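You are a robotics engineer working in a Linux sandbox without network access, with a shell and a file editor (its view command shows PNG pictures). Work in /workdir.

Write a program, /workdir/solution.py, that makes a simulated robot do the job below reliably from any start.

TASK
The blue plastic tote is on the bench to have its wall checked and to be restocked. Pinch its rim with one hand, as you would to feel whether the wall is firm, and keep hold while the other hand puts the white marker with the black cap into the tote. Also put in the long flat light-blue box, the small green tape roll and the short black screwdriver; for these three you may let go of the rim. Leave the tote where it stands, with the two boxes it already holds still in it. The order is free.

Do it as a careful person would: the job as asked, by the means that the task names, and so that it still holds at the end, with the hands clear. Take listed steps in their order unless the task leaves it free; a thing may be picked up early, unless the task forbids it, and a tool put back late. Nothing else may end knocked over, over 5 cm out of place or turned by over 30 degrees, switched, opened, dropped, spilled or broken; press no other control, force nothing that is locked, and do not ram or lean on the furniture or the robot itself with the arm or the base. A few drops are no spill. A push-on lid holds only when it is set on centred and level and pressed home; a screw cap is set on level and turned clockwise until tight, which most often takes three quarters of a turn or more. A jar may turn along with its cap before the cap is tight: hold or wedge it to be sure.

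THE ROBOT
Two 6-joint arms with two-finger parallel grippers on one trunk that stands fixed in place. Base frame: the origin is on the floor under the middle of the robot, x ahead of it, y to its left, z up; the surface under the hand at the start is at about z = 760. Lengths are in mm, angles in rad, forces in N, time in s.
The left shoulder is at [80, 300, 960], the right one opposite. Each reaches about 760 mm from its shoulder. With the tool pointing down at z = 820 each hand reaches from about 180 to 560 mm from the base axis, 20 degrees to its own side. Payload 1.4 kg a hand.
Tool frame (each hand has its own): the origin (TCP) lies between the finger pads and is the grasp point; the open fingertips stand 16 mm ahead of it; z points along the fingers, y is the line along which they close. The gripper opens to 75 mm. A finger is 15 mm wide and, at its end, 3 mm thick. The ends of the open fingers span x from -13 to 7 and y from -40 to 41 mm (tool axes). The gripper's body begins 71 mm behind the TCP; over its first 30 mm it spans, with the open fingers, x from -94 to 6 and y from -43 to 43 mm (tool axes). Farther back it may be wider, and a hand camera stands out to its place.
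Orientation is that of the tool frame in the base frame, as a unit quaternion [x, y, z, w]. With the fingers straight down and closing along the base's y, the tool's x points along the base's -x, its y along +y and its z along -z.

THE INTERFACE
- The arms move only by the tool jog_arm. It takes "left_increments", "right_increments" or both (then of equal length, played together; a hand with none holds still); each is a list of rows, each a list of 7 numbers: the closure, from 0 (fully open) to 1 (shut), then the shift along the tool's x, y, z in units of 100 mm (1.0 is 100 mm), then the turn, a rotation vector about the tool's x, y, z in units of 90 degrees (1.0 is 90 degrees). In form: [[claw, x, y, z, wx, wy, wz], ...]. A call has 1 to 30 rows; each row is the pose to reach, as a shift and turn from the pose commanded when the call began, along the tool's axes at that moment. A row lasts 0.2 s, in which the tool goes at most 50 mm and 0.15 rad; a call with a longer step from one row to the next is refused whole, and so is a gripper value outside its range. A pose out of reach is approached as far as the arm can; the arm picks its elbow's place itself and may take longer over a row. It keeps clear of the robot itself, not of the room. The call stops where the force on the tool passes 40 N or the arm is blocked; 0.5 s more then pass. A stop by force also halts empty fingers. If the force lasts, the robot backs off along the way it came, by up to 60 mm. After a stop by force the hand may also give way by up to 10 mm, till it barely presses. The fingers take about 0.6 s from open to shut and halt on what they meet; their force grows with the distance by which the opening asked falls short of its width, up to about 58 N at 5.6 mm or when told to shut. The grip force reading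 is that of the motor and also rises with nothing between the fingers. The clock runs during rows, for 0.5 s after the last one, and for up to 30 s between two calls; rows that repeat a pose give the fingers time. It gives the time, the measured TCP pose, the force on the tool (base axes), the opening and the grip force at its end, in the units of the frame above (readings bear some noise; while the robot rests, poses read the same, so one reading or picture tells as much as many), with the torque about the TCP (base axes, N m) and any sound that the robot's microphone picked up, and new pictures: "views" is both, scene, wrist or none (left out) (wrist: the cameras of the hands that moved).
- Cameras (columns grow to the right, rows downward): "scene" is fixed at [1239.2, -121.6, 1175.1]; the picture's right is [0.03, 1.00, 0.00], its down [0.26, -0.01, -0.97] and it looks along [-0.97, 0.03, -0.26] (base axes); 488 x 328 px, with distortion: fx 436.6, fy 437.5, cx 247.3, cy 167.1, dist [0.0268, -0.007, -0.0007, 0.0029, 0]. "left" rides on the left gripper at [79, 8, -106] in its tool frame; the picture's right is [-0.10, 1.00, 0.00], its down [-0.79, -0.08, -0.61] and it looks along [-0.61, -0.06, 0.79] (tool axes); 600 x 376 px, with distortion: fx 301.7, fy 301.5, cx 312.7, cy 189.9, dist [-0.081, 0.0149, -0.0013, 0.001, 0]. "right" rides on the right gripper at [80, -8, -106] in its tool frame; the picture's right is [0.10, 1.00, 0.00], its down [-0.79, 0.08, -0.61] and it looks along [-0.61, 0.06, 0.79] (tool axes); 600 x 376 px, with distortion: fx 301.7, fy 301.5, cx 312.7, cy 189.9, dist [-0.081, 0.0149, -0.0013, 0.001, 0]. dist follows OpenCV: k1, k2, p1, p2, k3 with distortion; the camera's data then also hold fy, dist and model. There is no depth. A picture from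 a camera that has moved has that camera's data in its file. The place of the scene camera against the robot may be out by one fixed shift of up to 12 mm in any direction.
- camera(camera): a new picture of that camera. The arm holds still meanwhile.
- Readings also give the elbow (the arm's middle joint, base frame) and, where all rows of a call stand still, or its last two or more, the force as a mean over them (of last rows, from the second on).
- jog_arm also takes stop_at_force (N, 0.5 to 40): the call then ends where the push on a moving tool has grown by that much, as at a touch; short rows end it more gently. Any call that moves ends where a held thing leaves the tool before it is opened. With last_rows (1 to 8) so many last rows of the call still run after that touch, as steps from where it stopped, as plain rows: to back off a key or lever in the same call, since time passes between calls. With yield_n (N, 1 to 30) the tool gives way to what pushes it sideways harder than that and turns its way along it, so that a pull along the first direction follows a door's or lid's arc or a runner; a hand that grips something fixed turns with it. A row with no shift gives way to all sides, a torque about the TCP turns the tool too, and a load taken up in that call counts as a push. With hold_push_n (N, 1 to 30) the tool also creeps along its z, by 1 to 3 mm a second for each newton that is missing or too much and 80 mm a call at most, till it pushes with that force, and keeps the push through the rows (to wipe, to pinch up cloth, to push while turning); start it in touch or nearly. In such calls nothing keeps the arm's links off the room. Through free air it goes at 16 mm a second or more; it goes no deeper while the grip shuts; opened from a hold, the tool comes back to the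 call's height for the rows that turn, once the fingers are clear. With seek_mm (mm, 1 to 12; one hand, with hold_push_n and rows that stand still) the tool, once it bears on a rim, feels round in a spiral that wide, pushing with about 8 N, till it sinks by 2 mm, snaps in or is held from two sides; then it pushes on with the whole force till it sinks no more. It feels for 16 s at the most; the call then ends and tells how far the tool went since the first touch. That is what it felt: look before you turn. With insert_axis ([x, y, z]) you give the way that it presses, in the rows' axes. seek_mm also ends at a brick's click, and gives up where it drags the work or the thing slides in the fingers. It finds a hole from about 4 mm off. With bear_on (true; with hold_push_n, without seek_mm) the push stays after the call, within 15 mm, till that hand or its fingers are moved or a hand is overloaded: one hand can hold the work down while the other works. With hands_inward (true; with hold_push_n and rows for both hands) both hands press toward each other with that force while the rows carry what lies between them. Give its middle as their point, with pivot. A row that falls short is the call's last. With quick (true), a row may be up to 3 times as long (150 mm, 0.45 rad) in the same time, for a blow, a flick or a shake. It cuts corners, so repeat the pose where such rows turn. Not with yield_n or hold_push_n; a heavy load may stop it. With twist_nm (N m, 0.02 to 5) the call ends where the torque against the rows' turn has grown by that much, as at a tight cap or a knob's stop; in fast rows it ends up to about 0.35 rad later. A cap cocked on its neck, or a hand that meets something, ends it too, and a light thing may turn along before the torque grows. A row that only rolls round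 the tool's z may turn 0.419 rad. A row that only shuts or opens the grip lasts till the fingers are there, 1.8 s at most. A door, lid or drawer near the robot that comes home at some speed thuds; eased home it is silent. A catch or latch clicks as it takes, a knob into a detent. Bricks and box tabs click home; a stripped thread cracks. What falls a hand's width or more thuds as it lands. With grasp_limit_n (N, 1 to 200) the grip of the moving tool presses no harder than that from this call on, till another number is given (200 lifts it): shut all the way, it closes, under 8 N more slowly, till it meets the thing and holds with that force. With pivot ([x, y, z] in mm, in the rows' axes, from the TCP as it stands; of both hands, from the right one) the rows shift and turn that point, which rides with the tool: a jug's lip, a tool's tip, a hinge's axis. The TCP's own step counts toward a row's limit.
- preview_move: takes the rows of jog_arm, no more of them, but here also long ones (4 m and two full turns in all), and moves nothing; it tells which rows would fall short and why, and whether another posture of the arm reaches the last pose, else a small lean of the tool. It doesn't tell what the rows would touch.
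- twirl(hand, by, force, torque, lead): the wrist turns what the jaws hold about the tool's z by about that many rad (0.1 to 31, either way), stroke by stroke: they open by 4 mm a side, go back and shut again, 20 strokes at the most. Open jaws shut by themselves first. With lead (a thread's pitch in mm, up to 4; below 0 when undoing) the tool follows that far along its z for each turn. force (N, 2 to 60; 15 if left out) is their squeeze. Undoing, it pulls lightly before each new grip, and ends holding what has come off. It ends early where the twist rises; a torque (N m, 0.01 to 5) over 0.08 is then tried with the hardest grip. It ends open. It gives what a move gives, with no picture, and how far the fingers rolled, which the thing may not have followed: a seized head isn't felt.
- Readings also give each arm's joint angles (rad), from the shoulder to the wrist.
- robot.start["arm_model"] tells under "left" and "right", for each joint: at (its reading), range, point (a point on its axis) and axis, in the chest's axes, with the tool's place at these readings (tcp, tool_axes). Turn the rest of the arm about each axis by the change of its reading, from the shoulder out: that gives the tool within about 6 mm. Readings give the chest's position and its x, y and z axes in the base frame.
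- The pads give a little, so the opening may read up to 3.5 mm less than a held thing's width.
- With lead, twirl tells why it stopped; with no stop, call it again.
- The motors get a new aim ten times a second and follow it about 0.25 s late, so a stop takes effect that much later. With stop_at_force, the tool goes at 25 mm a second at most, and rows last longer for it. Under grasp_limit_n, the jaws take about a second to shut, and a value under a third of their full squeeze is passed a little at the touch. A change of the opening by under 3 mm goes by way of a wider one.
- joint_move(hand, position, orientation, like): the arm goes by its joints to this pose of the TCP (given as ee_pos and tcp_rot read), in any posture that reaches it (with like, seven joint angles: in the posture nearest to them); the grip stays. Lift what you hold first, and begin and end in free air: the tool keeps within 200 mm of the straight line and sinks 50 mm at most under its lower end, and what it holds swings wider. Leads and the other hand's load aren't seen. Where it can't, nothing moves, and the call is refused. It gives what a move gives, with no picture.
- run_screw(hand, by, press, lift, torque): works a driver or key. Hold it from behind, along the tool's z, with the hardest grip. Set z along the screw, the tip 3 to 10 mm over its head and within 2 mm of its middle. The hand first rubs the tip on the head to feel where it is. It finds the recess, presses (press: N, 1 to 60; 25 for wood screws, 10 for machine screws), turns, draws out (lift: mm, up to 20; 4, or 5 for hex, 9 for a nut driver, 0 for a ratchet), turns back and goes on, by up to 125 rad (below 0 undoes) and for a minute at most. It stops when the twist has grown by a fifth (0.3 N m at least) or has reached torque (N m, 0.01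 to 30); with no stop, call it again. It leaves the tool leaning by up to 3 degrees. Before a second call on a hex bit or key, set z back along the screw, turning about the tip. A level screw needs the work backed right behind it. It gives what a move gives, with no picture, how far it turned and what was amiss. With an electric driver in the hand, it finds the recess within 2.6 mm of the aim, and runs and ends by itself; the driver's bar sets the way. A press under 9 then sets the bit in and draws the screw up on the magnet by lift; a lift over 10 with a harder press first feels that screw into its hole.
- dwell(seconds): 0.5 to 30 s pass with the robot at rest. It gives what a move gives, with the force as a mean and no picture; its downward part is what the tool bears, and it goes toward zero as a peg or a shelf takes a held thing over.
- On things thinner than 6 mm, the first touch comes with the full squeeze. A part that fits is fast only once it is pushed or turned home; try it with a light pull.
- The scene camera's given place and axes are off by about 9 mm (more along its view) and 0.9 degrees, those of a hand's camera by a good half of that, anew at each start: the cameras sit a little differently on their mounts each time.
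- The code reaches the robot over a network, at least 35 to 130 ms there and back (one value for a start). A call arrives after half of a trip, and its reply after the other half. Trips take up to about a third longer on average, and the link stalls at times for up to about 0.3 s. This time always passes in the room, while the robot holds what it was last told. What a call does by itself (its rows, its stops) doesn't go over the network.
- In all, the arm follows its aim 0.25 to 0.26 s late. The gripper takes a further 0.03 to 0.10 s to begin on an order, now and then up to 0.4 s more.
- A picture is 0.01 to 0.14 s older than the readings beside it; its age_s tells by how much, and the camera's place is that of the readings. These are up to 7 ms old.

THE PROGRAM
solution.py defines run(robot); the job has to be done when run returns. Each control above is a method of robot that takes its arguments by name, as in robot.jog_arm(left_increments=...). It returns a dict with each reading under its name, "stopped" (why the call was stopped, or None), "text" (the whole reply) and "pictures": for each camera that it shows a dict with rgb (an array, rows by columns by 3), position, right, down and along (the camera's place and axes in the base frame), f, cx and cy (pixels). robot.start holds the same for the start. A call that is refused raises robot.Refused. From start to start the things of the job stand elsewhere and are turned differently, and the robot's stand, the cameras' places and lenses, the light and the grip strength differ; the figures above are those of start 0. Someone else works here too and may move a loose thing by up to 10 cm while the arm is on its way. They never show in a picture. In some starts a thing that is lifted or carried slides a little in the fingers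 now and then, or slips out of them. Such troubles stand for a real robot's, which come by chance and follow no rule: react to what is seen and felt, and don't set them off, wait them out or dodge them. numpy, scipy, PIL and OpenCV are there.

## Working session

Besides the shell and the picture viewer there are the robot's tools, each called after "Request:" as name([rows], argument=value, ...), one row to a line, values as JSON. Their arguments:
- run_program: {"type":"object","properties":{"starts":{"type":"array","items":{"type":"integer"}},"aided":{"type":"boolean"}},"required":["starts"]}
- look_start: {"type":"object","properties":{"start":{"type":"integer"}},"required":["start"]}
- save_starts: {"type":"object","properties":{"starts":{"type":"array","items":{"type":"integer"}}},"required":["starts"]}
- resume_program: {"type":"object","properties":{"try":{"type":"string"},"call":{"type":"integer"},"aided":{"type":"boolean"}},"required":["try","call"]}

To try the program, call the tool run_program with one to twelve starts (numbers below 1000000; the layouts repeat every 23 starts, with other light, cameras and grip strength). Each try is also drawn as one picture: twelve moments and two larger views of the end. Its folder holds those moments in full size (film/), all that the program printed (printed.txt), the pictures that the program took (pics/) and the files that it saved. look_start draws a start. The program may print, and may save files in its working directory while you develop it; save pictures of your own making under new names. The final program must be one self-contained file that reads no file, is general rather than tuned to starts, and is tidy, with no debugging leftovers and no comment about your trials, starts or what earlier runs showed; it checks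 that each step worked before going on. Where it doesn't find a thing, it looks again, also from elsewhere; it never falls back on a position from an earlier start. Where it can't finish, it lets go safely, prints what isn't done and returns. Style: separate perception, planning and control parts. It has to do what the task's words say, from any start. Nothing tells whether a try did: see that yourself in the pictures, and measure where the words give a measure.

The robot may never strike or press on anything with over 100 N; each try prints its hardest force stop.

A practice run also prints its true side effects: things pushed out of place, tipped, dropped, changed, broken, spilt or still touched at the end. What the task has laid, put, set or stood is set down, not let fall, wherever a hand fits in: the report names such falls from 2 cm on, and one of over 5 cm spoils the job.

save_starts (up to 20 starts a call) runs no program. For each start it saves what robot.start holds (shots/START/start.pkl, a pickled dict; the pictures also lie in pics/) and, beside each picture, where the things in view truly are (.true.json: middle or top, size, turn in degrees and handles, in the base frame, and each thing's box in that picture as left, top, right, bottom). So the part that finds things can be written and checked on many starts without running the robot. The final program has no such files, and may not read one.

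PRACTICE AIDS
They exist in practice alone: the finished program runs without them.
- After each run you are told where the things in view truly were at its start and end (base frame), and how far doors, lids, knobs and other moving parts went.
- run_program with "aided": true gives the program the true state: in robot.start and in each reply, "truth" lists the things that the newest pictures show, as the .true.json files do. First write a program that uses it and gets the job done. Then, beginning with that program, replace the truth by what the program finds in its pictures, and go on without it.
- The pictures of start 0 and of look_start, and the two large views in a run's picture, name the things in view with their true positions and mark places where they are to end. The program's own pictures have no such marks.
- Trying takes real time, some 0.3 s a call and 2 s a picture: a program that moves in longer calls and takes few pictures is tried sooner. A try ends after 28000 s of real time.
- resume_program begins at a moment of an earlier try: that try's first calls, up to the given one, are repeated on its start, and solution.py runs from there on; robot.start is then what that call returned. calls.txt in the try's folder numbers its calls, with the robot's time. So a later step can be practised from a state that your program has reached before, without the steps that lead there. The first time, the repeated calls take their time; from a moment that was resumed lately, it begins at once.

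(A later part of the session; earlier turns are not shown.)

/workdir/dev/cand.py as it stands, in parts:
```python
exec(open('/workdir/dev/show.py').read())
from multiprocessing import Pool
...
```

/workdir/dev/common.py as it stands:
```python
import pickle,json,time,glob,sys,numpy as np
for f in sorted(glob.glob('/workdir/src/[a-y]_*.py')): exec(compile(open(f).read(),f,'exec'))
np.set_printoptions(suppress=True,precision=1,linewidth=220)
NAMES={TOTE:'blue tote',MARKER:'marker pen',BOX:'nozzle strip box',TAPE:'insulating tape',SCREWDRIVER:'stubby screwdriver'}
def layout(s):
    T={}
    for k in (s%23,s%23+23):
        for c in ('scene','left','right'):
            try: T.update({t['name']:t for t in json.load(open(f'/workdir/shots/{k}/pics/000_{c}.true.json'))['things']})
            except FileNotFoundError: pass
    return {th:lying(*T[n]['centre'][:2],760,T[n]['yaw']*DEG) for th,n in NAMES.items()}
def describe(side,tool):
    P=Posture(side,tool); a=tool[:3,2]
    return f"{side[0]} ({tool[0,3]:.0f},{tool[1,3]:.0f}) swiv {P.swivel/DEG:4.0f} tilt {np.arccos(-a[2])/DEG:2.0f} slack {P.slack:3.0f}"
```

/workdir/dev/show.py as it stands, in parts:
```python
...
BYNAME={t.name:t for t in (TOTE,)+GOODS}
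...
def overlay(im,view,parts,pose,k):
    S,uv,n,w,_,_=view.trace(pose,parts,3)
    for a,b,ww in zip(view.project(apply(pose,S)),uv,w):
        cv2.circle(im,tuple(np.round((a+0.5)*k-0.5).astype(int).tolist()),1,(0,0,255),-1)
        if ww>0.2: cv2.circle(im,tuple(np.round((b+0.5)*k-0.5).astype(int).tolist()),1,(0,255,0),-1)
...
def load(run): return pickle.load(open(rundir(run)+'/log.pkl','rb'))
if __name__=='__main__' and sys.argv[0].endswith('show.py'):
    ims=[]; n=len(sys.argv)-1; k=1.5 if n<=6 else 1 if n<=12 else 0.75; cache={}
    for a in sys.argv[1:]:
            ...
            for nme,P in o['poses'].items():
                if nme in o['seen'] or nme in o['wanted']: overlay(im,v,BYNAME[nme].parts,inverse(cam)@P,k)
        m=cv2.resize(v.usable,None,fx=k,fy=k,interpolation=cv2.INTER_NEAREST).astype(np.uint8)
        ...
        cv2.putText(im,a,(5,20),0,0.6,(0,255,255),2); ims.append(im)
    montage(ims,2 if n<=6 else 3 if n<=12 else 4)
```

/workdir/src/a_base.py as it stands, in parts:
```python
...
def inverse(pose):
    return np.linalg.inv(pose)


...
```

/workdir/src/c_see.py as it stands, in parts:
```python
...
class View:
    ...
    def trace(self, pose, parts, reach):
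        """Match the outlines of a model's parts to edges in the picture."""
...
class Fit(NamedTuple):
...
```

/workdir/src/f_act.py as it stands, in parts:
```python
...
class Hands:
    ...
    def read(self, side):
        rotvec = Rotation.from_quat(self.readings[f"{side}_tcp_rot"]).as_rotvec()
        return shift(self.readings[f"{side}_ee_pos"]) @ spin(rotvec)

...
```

Request:
run_program(starts=[0,11,18,20], aided=true)

```text
start 0: the program ran to its end; ended at 271 s after 167 calls; force stops 0; side effects: none; picture: runs/008_start0/film.png
truly, at the start (base frame, mm): marker pen middle [432.0, -302.0, 769.0], turned 20.0 degrees; blue tote middle [455.0, -116.0, 804.0], turned 77.0 degrees; nozzle strip box middle [526.0, 177.0, 770.0], turned 100.0 degrees; insulating tape middle [405.0, 265.0, 769.0], turned -84.0 degrees; stubby screwdriver middle [498.0, -407.0, 776.0], turned -164.0 degrees; filter box middle [435.0, -156.0, 795.0], turned 167.0 degrees; swab box middle [465.0, -74.0, 795.0], turned 167.0 degrees; lint-free foam pad middle [635.0, -375.0, 776.0]; blue print button middle [685.0, -262.0, 788.0], slid to -0.0 (shut 0.0, open 4.0); cartridge drawer middle [480.0, -140.0, 609.0], slid to 0.0 (shut 0.0, open 340.0); ink cartridge middle [727.0, 210.0, 835.0], turned -90.0 degrees; proof printer power switch middle [750.0, -262.0, 790.0], turned to 90.0 degrees (shut 0.0, open 90.0); bench scale tare button middle [634.0, -575.0, 779.0], slid to -0.0 (shut 0.0, open 2.0); lab beaker middle [770.0, -380.0, 807.0], turned -90.0 degrees; proof head middle [792.0, 210.0, 865.0], slid to 0.0 (shut 0.0, open 350.0); bench scale middle [720.0, -520.0, 769.0], turned -90.0 degrees
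truly, at the end (base frame, mm): marker pen middle [464.0, -181.0, 835.0], turned -14.0 degrees; blue tote middle [455.0, -116.0, 804.0], turned 77.0 degrees; nozzle strip box middle [463.0, -70.0, 836.0], turned 167.0 degrees; insulating tape middle [384.0, -125.0, 835.0], turned -157.0 degrees; stubby screwdriver middle [496.0, -138.0, 842.0], turned 167.0 degrees; filter box middle [436.0, -156.0, 795.0], turned 167.0 degrees; swab box middle [465.0, -75.0, 795.0], turned 167.0 degrees; lint-free foam pad middle [635.0, -375.0, 776.0]; tool drawer middle [480.0, 310.0, 609.0], slid to 0.0 (shut 0.0, open 340.0)
truly, parts that move: blue print button slides from 0 (shut) to 4 (open) mm: -0 at the start, -0 to -0 on the way, -0 at the end; cartridge drawer slides from 0 (shut) to 340 (open) mm: 0 at the start, 0 to 0 on the way, 0 at the end; proof printer power switch turns from 0 (shut) to 90 (open) degrees: 90 at the start, 90 to 90 on the way, 90 at the end; bench scale tare button slides from 0 (shut) to 2 (open) mm: -0 at the start, -0 to -0 on the way, -0 at the end; proof head slides from 0 (shut) to 350 (open) mm: 0 at the start, 0 to 0 on the way, 0 at the end; tool drawer slides from 0 (shut) to 340 (open) mm: 0 at the start, 0 to 0 on the way, 0 at the end; tape drawer slides from 0 (shut) to 340 (open) mm: 0 at the start, 0 to 0 on the way, 0 at the end
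marker: the blue tote isn't where it was
marker: the blue tote isn't where it was
light-blue box: the light-blue box isn't where it was
The marker is in the tote.
The light-blue box is in the tote.
The tape roll is in the tote.
The screwdriver is in the tote.

start 11: the program ran to its end; ended at 202 s after 126 calls; force stops 0; side effects: none; picture: runs/008_start11/film.png
truly, at the start (base frame, mm): marker pen middle [519.0, -236.0, 769.0], turned 116.0 degrees; blue tote middle [550.0, 33.0, 804.0], turned -171.0 degrees; nozzle strip box middle [532.0, 298.0, 770.0], turned -25.0 degrees; insulating tape middle [516.0, 414.0, 769.0], turned 175.0 degrees; stubby screwdriver middle [507.0, -456.0, 776.0], turned -43.0 degrees; lint-free foam pad middle [685.0, -325.0, 776.0]; swab box middle [508.0, 26.0, 795.0], turned -81.0 degrees; tool drawer middle [530.0, 360.0, 609.0], slid to 0.0 (shut 0.0, open 340.0); filter box middle [594.0, 30.0, 795.0], turned -81.0 degrees; blue print button middle [735.0, -212.0, 788.0], slid to -0.0 (shut 0.0, open 4.0); cartridge drawer middle [530.0, -90.0, 609.0], slid to 0.0 (shut 0.0, open 340.0); ink cartridge middle [777.0, 260.0, 835.0], turned -90.0 degrees; tape drawer middle [530.0, -540.0, 609.0], slid to 0.0 (shut 0.0, open 340.0); proof printer power switch middle [800.0, -212.0, 790.0], turned to 90.0 degrees (shut 0.0, open 90.0); bench scale middle [770.0, -470.0, 769.0], turned -90.0 degrees; lab beaker middle [820.0, -330.0, 807.0], turned -90.0 degrees
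truly, at the end (base frame, mm): marker pen middle [553.0, 13.0, 835.0], turned 99.0 degrees; blue tote middle [550.0, 32.0, 804.0], turned -171.0 degrees; nozzle strip box middle [598.0, 41.0, 836.0], turned -81.0 degrees; insulating tape middle [493.0, 90.0, 835.0], turned -176.0 degrees; stubby screwdriver middle [521.0, -18.0, 842.0], turned 98.0 degrees; swab box middle [506.0, 29.0, 795.0], turned -81.0 degrees; lint-free foam pad middle [685.0, -325.0, 776.0]
truly, parts that move: tool drawer slides from 0 (shut) to 340 (open) mm: 0 at the start, 0 to 0 on the way, 0 at the end; blue print button slides from 0 (shut) to 4 (open) mm: -0 at the start, -0 to -0 on the way, -0 at the end; cartridge drawer slides from 0 (shut) to 340 (open) mm: 0 at the start, 0 to 0 on the way, 0 at the end; tape drawer slides from 0 (shut) to 340 (open) mm: 0 at the start, 0 to 0 on the way, 0 at the end; proof printer power switch turns from 0 (shut) to 90 (open) degrees: 90 at the start, 90 to 90 on the way, 90 at the end; proof head slides from 0 (shut) to 350 (open) mm: 0 at the start, 0 to 0 on the way, 0 at the end; bench scale tare button slides from 0 (shut) to 2 (open) mm: -0 at the start, -0 to -0 on the way, -0 at the end
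The marker is in the tote.
The light-blue box is in the tote.
The tape roll is in the tote.
The screwdriver is in the tote.

start 18: the program ran to its end; ended at 232 s after 143 calls; force stops 0; side effects: none; picture: runs/008_start18/film.png
truly, at the start (base frame, mm): marker pen middle [354.0, -273.0, 769.0], turned 80.0 degrees; blue tote middle [441.0, -49.0, 804.0], turned 107.0 degrees; nozzle strip box middle [592.0, 326.0, 770.0], turned 94.0 degrees; insulating tape middle [424.0, 460.0, 769.0], turned -57.0 degrees; stubby screwdriver middle [440.0, -280.0, 776.0], turned 69.0 degrees; filter box middle [444.0, -93.0, 795.0], turned -163.0 degrees; lint-free foam pad middle [635.0, -325.0, 776.0]; swab box middle [428.0, -8.0, 795.0], turned -163.0 degrees; blue print button middle [685.0, -212.0, 788.0], slid to -0.0 (shut 0.0, open 4.0); ink cartridge middle [727.0, 260.0, 835.0], turned -90.0 degrees; bench scale tare button middle [634.0, -525.0, 779.0], slid to -0.0 (shut 0.0, open 2.0); cartridge drawer middle [480.0, -90.0, 609.0], slid to 0.0 (shut 0.0, open 340.0); proof printer power switch middle [750.0, -212.0, 790.0], turned to 90.0 degrees (shut 0.0, open 90.0); bench scale middle [720.0, -470.0, 769.0], turned -90.0 degrees; lab beaker middle [770.0, -330.0, 807.0], turned -90.0 degrees; proof head middle [792.0, 260.0, 865.0], slid to 0.0 (shut 0.0, open 350.0)
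truly, at the end (base frame, mm): marker pen middle [424.0, -56.0, 833.0], turned 17.0 degrees; blue tote middle [442.0, -50.0, 804.0], turned 107.0 degrees; nozzle strip box middle [424.0, -5.0, 836.0], turned 17.0 degrees; insulating tape middle [519.0, -78.0, 835.0], turned -118.0 degrees; stubby screwdriver middle [440.0, -280.0, 776.0], turned 69.0 degrees; filter box middle [445.0, -94.0, 795.0], turned -163.0 degrees; swab box middle [429.0, -9.0, 795.0], turned -163.0 degrees; lint-free foam pad middle [635.0, -325.0, 776.0]; tool drawer middle [480.0, 360.0, 609.0], slid to 0.0 (shut 0.0, open 340.0)
truly, parts that move: blue print button slides from 0 (shut) to 4 (open) mm: -0 at the start, -0 to -0 on the way, -0 at the end; bench scale tare button slides from 0 (shut) to 2 (open) mm: -0 at the start, -0 to -0 on the way, -0 at the end; cartridge drawer slides from 0 (shut) to 340 (open) mm: 0 at the start, 0 to 0 on the way, 0 at the end; proof printer power switch turns from 0 (shut) to 90 (open) degrees: 90 at the start, 90 to 90 on the way, 90 at the end; proof head slides from 0 (shut) to 350 (open) mm: 0 at the start, 0 to 0 on the way, 0 at the end; tape drawer slides from 0 (shut) to 340 (open) mm: 0 at the start, 0 to 0 on the way, 0 at the end; tool drawer slides from 0 (shut) to 340 (open) mm: 0 at the start, 0 to 0 on the way, 0 at the end
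marker: the marker isn't where it was
The marker is in the tote.
The light-blue box is in the tote.
The tape roll is in the tote.
Not done: the screwdriver isn't in the tote, as far as can be seen.

start 20: the program ran to its end; ended at 263 s after 169 calls; force stops 0; side effects: none; picture: runs/008_start20/film.png
truly, at the start (base frame, mm): marker pen middle [494.0, -205.0, 769.0], turned -11.0 degrees; blue tote middle [416.0, -35.0, 804.0], turned -89.0 degrees; nozzle strip box middle [490.0, 268.0, 770.0], turned 75.0 degrees; insulating tape middle [335.0, 346.0, 769.0], turned -121.0 degrees; stubby screwdriver middle [503.0, -455.0, 776.0], turned -109.0 degrees; lint-free foam pad middle [585.0, -325.0, 776.0]; swab box middle [417.0, -78.0, 795.0], turned 1.0 degrees; blue print button middle [635.0, -212.0, 788.0], slid to -0.0 (shut 0.0, open 4.0); ink cartridge middle [677.0, 260.0, 835.0], turned -90.0 degrees; filter box middle [425.0, 8.0, 795.0], turned 1.0 degrees; bench scale tare button middle [584.0, -525.0, 779.0], slid to -0.0 (shut 0.0, open 2.0); proof printer power switch middle [700.0, -212.0, 790.0], turned to 90.0 degrees (shut 0.0, open 90.0); lab beaker middle [720.0, -330.0, 807.0], turned -90.0 degrees; bench scale middle [670.0, -470.0, 769.0], turned -90.0 degrees; proof head middle [742.0, 260.0, 865.0], slid to 0.0 (shut 0.0, open 350.0); rubber stamp middle [580.0, -615.0, 799.0], turned -90.0 degrees
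truly, at the end (base frame, mm): marker pen middle [398.0, -97.0, 835.0], turned 0.0 degrees; blue tote middle [416.0, -35.0, 804.0], turned -89.0 degrees; nozzle strip box middle [414.0, 13.0, 836.0], turned 1.0 degrees; insulating tape middle [351.0, -49.0, 835.0], turned 63.0 degrees; stubby screwdriver middle [462.0, -58.0, 842.0], turned -178.0 degrees; swab box middle [417.0, -79.0, 795.0], turned 0.0 degrees; lint-free foam pad middle [585.0, -325.0, 776.0]; filter box middle [426.0, 8.0, 795.0], turned 1.0 degrees; tool drawer middle [430.0, 360.0, 609.0], slid to 0.0 (shut 0.0, open 340.0); bench scale tare button middle [584.0, -525.0, 779.0], slid to -0.0 (shut 0.0, open 2.0); blue print button middle [635.0, -212.0, 788.0], slid to -0.0 (shut 0.0, open 4.0); ink cartridge middle [677.0, 260.0, 835.0], turned -90.0 degrees
truly, parts that move: blue print button slides from 0 (shut) to 4 (open) mm: -0 at the start, -0 to -0 on the way, -0 at the end; bench scale tare button slides from 0 (shut) to 2 (open) mm: -0 at the start, -0 to -0 on the way, -0 at the end; proof printer power switch turns from 0 (shut) to 90 (open) degrees: 90 at the start, 90 to 90 on the way, 90 at the end; proof head slides from 0 (shut) to 350 (open) mm: 0 at the start, 0 to 0 on the way, 0 at the end; tool drawer slides from 0 (shut) to 340 (open) mm: 0 at the start, 0 to 0 on the way, 0 at the end; cartridge drawer slides from 0 (shut) to 340 (open) mm: 0 at the start, 0 to 0 on the way, 0 at the end; tape drawer slides from 0 (shut) to 340 (open) mm: 0 at the start, 0 to 0 on the way, 0 at the end
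marker: something is in the way in the tote
screwdriver: the fingers didn't get down round the screwdriver
The marker is in the tote.
The light-blue box is in the tote.
The tape roll is in the tote.
The screwdriver is in the tote.
```

```bash
cd /workdir; cat > dev/dig.sh <<'E'
#!/bin/bash
# digest of runs: dig.sh 008 [pattern]
for d in /workdir/runs/$1_*; do echo "## $(basename $d)"; grep -E "${2:-DISCOVER|  no  |!!|reach|stopped}" $d/trace.txt | sed 's/  */ /g' | cut -c1-${W:-190} | uniq; done
E
chmod +x dev/dig.sh; dev/dig.sh 008 'DISCOVER|!!|reach|stopped'
```

```text
## 008_start0
 DISCOVER blue tote FOUND | q0.59 s0.91 w0.85 v0.84 l0.51 at [ 454. -118. 745.] 77 err [-1. -2.] 0 | q0.06 s0.42 w0.05 v0.67 l0.59 at [ 444. -177. 763.] 162 err [-11. -61.] 85
 DISCOVER marker FOUND | q0.89 s0.98 w0.96 v1.00 l0.86 at [ 431. -306. 760.] 20 err [-1. -4.] 0 | q0.25 s0.64 w0.60 v0.61 l0.45 at [653. -53. 760.] 116 err [221. 249.] -84
 DISCOVER light-blue box FOUND | q0.59 s0.83 w0.71 v1.00 l0.72 at [535. 188. 759.] 99 err [ 9. 11.] -1 | q0.16 s0.54 w0.20 v0.76 l0.51 at [524. 256. 761.] -78 err [-2. 79.] 2
 DISCOVER tape roll FOUND | q0.96 s0.99 w0.94 v0.96 l1.00 at [406. 277. 763.] 0 err [ 1. 12.] 84
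 DISCOVER screwdriver FOUND | q0.72 s0.97 w0.92 v1.00 l0.60 at [ 496. -414. 759.] -167 err [-2. -7.] -3 | q0.19 s0.50 w0.40 v0.67 l0.50 at [640. -48. 758.] -70 err [142. 359.] -86
!! the blue tote isn't where it was
 DISCOVER blue tote FOUND | q0.60 s0.91 w0.87 v0.84 l0.50 at [ 465. -118. 760.] 76 err [10. -2.] -1 | q0.03 s0.23 w0.07 v0.72 l0.43 at [444. 140. 766.] 167 err [-11. 256.] -90
!! the blue tote isn't where it was
 DISCOVER blue tote FOUND | q0.54 s0.87 w0.80 v0.83 l0.49 at [ 468. -127. 759.] 76 err [ 13. -11.] -1 | q0.03 s0.34 w0.07 v0.50 l0.30 at [469. 134. 765.] 166 err [ 14. 250.] 89
!! the light-blue box isn't where it was
 DISCOVER light-blue box FOUND | q0.58 s0.78 w0.65 v1.00 l0.85 at [540. 179. 758.] 100 err [14. 2.] -0 | q0.12 s0.52 w0.18 v1.00 l0.27 at [529. 248. 757.] -79 err [ 3. 71.] 1
## 008_start11
 DISCOVER blue tote FOUND | q0.56 s0.91 w0.84 v0.78 l0.48 at [572. 16. 776.] 11 err [ 22. -17.] 2 | q0.10 s0.46 w0.09 v0.78 l0.54 at [632. 91. 758.] 98 err [82. 58.] 89
 DISCOVER marker FOUND | q0.82 s0.98 w0.96 v1.00 l0.71 at [ 518. -231. 759.] 117 err [-1. 5.] 1 | q0.15 s0.45 w0.33 v0.85 l0.32 at [ 480. -144. 760.] -69 err [-39. 92.] -5
 DISCOVER light-blue box FOUND | q0.79 s0.98 w0.91 v1.00 l0.73 at [530. 304. 757.] -26 err [-2. 6.] -1 | q0.12 s0.55 w0.30 v0.59 l0.30 at [434. 350. 754.] -24 err [-98. 52.] 1
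 DISCOVER tape roll FOUND | q0.90 s0.94 w0.92 v1.00 l1.00 at [511. 426. 761.] -0 err [-5. 12.] 5
 DISCOVER screwdriver FOUND | q0.81 s0.96 w0.88 v1.00 l0.82 at [ 510. -459. 760.] -43 err [ 3. -3.] 0 | q0.22 s0.58 w0.43 v1.00 l0.34 at [400. 677. 760.] -4 err [-107. 1133.] 39
## 008_start18
 DISCOVER blue tote FOUND | q0.60 s0.84 w0.70 v0.93 l0.73 at [443. -49. 751.] 108 err [2. 0.] 1 | q0.08 s0.58 w0.50 v0.20 l0.56 at [495. -30. 764.] 104 err [54. 19.] -3
 DISCOVER marker FOUND | q0.52 s0.94 w0.92 v0.56 l0.70 at [ 352. -297. 757.] 79 err [ -2. -24.] -1 | q0.37 s0.72 w0.60 v0.64 l0.70 at [ 698. -374. 760.] -21 err [ 344. -101.] 79
 DISCOVER light-blue box FOUND | q0.68 s0.95 w0.89 v1.00 l0.57 at [597. 326. 764.] 93 err [5. 0.] -1 | q0.22 s0.77 w0.20 v0.63 l0.68 at [600. 380. 758.] 95 err [ 8. 54.] 1
 DISCOVER tape roll FOUND | q1.00 s1.00 w1.00 v1.00 l1.00 at [427. 465. 764.] 0 err [3. 5.] 57
 DISCOVER screwdriver NONE | q0.32 s0.90 w0.80 v0.50 l0.40 at [456. 426. 768.] 19 err [ 16. 706.] -50 | q0.21 s0.89 w0.80 v0.71 l0.09 at [ 444. -297. 760.] 70 err [ 4. -17.] 1
!! the marker isn't where it was
 DISCOVER marker FOUND | q0.80 s0.96 w0.91 v1.00 l0.75 at [ 376. -345. 761.] 75 err [ -6. -18.] -2 | q0.22 s0.47 w0.30 v1.00 l0.71 at [ 629. -368. 758.] -101 err [247. -41.] 2
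 DISCOVER screwdriver NONE | q0.14 s0.37 w0.23 v1.00 l0.64 at [683. 657. 760.] -11 err [243. 937.] -80 | q0.11 s0.52 w0.45 v0.57 l0.19 at [278. 66. 758.] -75 err [-162. 346.] 36
 DISCOVER screwdriver NONE | q0.14 s0.38 w0.50 v0.72 l0.32 at [ 645. -653. 765.] 160 err [ 205. -373.] -89 | q0.14 s0.34 w0.25 v1.00 l0.64 at [643. 661. 761.] -12 err [203. 941.] -81
 DISCOVER screwdriver NONE | q0.21 s0.86 w0.73 v1.00 l0.08 at [ 436. -294. 763.] 71 err [ -4. -14.] 2 | q0.21 s0.70 w0.67 v0.56 l0.28 at [477. 640. 762.] -179 err [ 37. 920.] -68
 DISCOVER screwdriver NONE | q0.28 s0.73 w0.56 v0.58 l0.51 at [ 431. -297. 764.] 70 err [ -9. -17.] 1 | q0.22 s0.64 w0.60 v0.49 l0.53 at [ 371. -180. 761.] 8 err [-69. 100.] -61
## 008_start20
 DISCOVER blue tote FOUND | q0.36 s0.73 w0.34 v0.92 l0.73 at [409. -41. 753.] 90 err [-7. -6.] -1 | q0.23 s0.84 w0.80 v0.31 l0.62 at [445. 4. 761.] 1 err [29. 39.] 90
 DISCOVER marker FOUND | q0.93 s0.98 w0.96 v1.00 l0.94 at [ 518. -213. 767.] -11 err [24. -8.] -0 | q0.24 s0.60 w0.53 v0.69 l0.40 at [624. 70. 757.] 114 err [130. 275.] -55
 DISCOVER light-blue box FOUND | q0.51 s0.85 w0.85 v0.59 l0.78 at [528. 305. 763.] 75 err [38. 37.] 0 | q0.16 s0.50 w0.18 v0.95 l0.59 at [501. 244. 761.] 77 err [ 11. -24.] 2
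 DISCOVER tape roll FOUND | q0.74 s0.98 w0.93 v0.63 l1.00 at [344. 362. 766.] -0 err [ 9. 16.] -59
 DISCOVER screwdriver FOUND | q0.42 s0.72 w0.71 v1.00 l0.48 at [ 535. -476. 763.] -103 err [ 32. -21.] 6 | q0.14 s0.38 w0.29 v1.00 l0.47 at [ 543. -213. 759.] 180 err [ 40. 242.] -71
!! something is in the way in the tote
 DISCOVER marker FOUND | q0.94 s1.00 w1.00 v1.00 l0.88 at [ 504. -210. 759.] -11 err [11. -5.] 0 | q0.28 s0.56 w0.45 v0.75 l0.62 at [ 529. -103. 823.] -89 err [ 36. 102.] -78
!! the fingers didn't get down round the screwdriver
```

```bash
cd /workdir; python - <<'E'
s=open('dev/show.py').read()
s=s.replace("                if nme in o['seen'] or nme in o['wanted']: overlay(im,v,BYNAME[nme].parts,inverse(cam)@P,k)",
"                if nme in o['seen'] or nme in o['wanted']: overlay(im,v,BYNAME[nme].parts,o['fits'][nme][0] if 'fits' in o and nme in o['fits'] else inverse(cam)@P,k)")
s=s.replace("k=1.5 if n<=6 else 1 if n<=12 else 0.75","k=1.3 if n<=4 else 1 if n<=9 else 0.75").replace("2 if n<=6 else 3 if n<=12 else 4","2 if n<=4 else 3 if n<=9 else 4")
open('dev/show.py','w').write(s)
E
for r in 0 18; do grep -A1 '  no  ' runs/008_start$r/trace.txt | grep -v '^--' | paste - - | sed 's/  */ /g' | cut -c1-100; done; grep -B14 '!!' runs/008_start20/trace.txt | sed 's/  */ /g' | cut -c1-150
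```

```text
 no marker at [ 431. -306. 760.] 20 err [-1. -4.] 0 s0.93 w0.86 v0.14	 SEE light-bl at [532. 187. 76
 no marker at [ 431. -306. 760.] 20 err [-1. -4.] 0 s0.97 w0.94 v0.38	 no light-bl at [530. 187. 760
 SEE screwdri at [ 503. -414. 760.] -166 err [ 5. -7.] -2 s0.95 w0.71 v0.93	 no blue tot at [ 464. -
 obs12 left hand err [-7. 5. -9.] [ 0.9 -1.1 1.6] change [ 2. -5. 4.] [-0.1 0.7 1. ] scre	 no blue t
 obs18 left hand err [-11. -5. -0.] [ 1.1 -1.9 1.9] change [-0. 0. -0.] [-0. -0. -0.]	 no light-bl a
 obs32 left hand err [-1. 15. -3.] [-1.7 -0.4 1.7] change [-0. 0. -0.] [ 0.2 0.1 -0.1] blue	
 no marker at [ 352. -297. 760.] 79 err [ -2. -24.] -1 s0.92 w0.75 v0.39	 SEE light-bl at [596. 316.
 no marker at [ 347. -288. 760.] 78 err [-35. 39.] 1 s0.34 w0.04 v0.60	 obs16 right hand err [ 9. -1
 #34 t67.3 r n1 d[ 4. 1.2 15.5] F -> [491.3, -203.7, 775.4] gap 42.1 ff 0.1 F [0.5, 0.4, 2.1] 
 SEE marker at [ 509. -206. 760.] -11 err [15. -1.] 0 s0.89 w0.79 v1.00
 obs17 right hand err [-14. 1. -1.] [-0.9 -2. -1.3] change [-1. 0. 3.] [ 0. -0.2 -0.1]
 #36 t69.0 r n1 d[ 3. -0.3 0.1] F -> [490.9, -203.7, 774.9] gap 42.1 ff 0.1 F [1.0, 0.9, 1.9] 
 #37 t71.9 r n4 d[0. 0. 0.] -> [490.6, -204.5, 774.6] gap 15.8 ff 26.0 F [-1.1, 0.5, 1.9] 
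 #38 t73.3 r n4 d[ -38.6 0.3 -107.5] -> [488.8, -205.0, 875.9] gap 15.8 ff 25.6 F [-1.0, 0.2, -3.5] 
== set_down marker right cost 2.3 spot [ 2.5 -22. ] -90 tilt 25 slack 114 goal [449.8 -30.8 845. ]
 #39 t75.2 r n6 d[ 79.4 157.5 -31.7] -> [443.2, -36.3, 884.0] gap 15.7 ff 24.9 F [1.1, 0.5, 0.2] 
 in hand marker [-5.3 0.2 0.2] [-0. 2.4 0.1]
 SEE blue tot at [433. -30. 760.] 91 err [17. 4.] 0 s1.00 w1.00 v0.35
 obs18 right hand err [-14. 4. 2.] [-0.9 -1.6 -1.9] change [-1. -1. 7.] [ 0.3 0.3 -0.2]
 #41 t76.9 r n1 d[ 4.4 -0.2 2.8] -> [441.3, -35.1, 879.9] gap 15.7 ff 25.2 F [4.0, 3.4, 0.1] 
 #42 t77.8 r n1 d[ 3.9 -2.3 6.6] -> [437.9, -35.4, 872.1] gap 15.7 ff 25.1 F [-1.9, -2.3, 0.0] 
 #43 t79.2 r n1 d[ 4. -4.9 16.9] F -> [439.6, -33.8, 864.6] gap 15.7 ff 25.0 F [0.2, 0.3, 2.0] 
!! something is in the way in the tote
--
 SEE tape rol at [363. -45. 826.] -91 err [13. 3.] 25 s0.88 w0.68 v1.00
 obs37 left hand err [ 0. 10. -1.] [-1.1 -0.1 -1.3] change [-2. -0. 2.] [0. 0.2 0.2] blue
== plan 
 #137 t216.6 l n15 d[350.6 -81.4 -91.7] -> [271.5, 333.7, 998.1] gap 74.0 ff 0.0 F [0.6, -1.0, -1.5] 
== pick_up screwdriver right cost 2.2 spot [-24. -44.] 90 tilt 15 slack 34 goal [496.6 -53.5 845.3]
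 #138 t220.3 r n12 d[-194. -138.5 104.6] -> [471.9, -475.6, 931.0] gap 74.8 ff 0.0 F [-11.3, 5.2, -3.0] 
 SEE screwdri at [ 515. -462. 760.] -111 err [12. -7.] -2 s0.94 w0.70 v0.91
 obs38 right hand err [ -0. -13. -7.] [ 2.2 -0.4 -1.8] change [-1. -3. -1.] [ 0.2 -0.4 0.7] blue
 #140 t223.6 r n6 d[-25.8 -22.3 108.9] -> [515.4, -436.4, 835.0] gap 59.8 ff 0.2 F [0.6, 0.0, 1.0] 
 SEE screwdri at [ 514. -461. 760.] -111 err [11. -6.] -2 s0.90 w0.75 v0.69
 obs39 right hand err [ 0. -14. -3.] [ 1.6 -0.7 -1.8] change [ 1. -0. 4.] [-0.5 -0.1 0.1] blue
 #142 t225.5 r n1 d[ 3.2 6. 12.1] -> [503.6, -431.7, 809.1] gap 59.8 ff 0.1 F [6.8, -2.1, -1.7] 
 #143 t226.3 r n1 d[-0.2 -6.4 -0. ] -> [509.0, -433.6, 810.2] gap 59.8 ff 0.0 F [-3.2, 1.6, -1.2] 
 #144 t228.1 r n1 d[ 6.9 -1.6 27.3] F -> [514.7, -435.9, 794.5] gap 59.8 ff 0.0 F [-0.5, -0.7, 1.3] 
!! the fingers didn't get down round the screwdriver
```

```bash
cd /workdir; cat > dev/nos.py <<'E'
exec(open('/workdir/dev/show.py').read())
for d in sorted(glob.glob(f'/workdir/runs/{int(sys.argv[1]):03d}_*')):
    log=pickle.load(open(d+'/log.pkl','rb')); run=f"{int(sys.argv[1])}.{d.split('start')[1]}"
    for i,o in enumerate(log['obs']):
        if len(o['wanted'])==1 and i>=12:
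            n=o['wanted'][0]; f=Fit(*o['fits'][n]) if n in o['fits'] else None
            if f is not None and (n not in o['seen'] or f.weakest<float(sys.argv[2])): print(f"{run}:{i} {n[:6]} {'seen' if n in o['seen'] else 'NO'} s{f.support:.2f} w{f.weakest:.2f} v{f.in_view:.2f}",'held' if o['held'] else '')
E
python dev/nos.py 8 0.5
```

```text
8.0:12 blue t NO s0.61 w0.26 v0.80 
8.0:16 blue t seen s0.68 w0.31 v0.82 
8.0:17 blue t seen s0.74 w0.34 v0.62 
8.0:18 blue t NO s0.63 w0.30 v0.51 
8.0:22 blue t seen s0.71 w0.36 v0.82 
8.0:23 blue t seen s0.75 w0.35 v0.62 
8.0:32 light- NO s0.97 w0.29 v0.52 
8.11:28 blue t seen s0.72 w0.35 v0.59 held
8.18:16 marker NO s0.34 w0.04 v0.60 
```

```bash
cd /workdir; python dev/show.py 8.0:12 8.0:18 8.0:32 8.11:28 8.18:3 8.18:4 8.18:5 8.20:0 8.20:3
```

```text
(no output)
```

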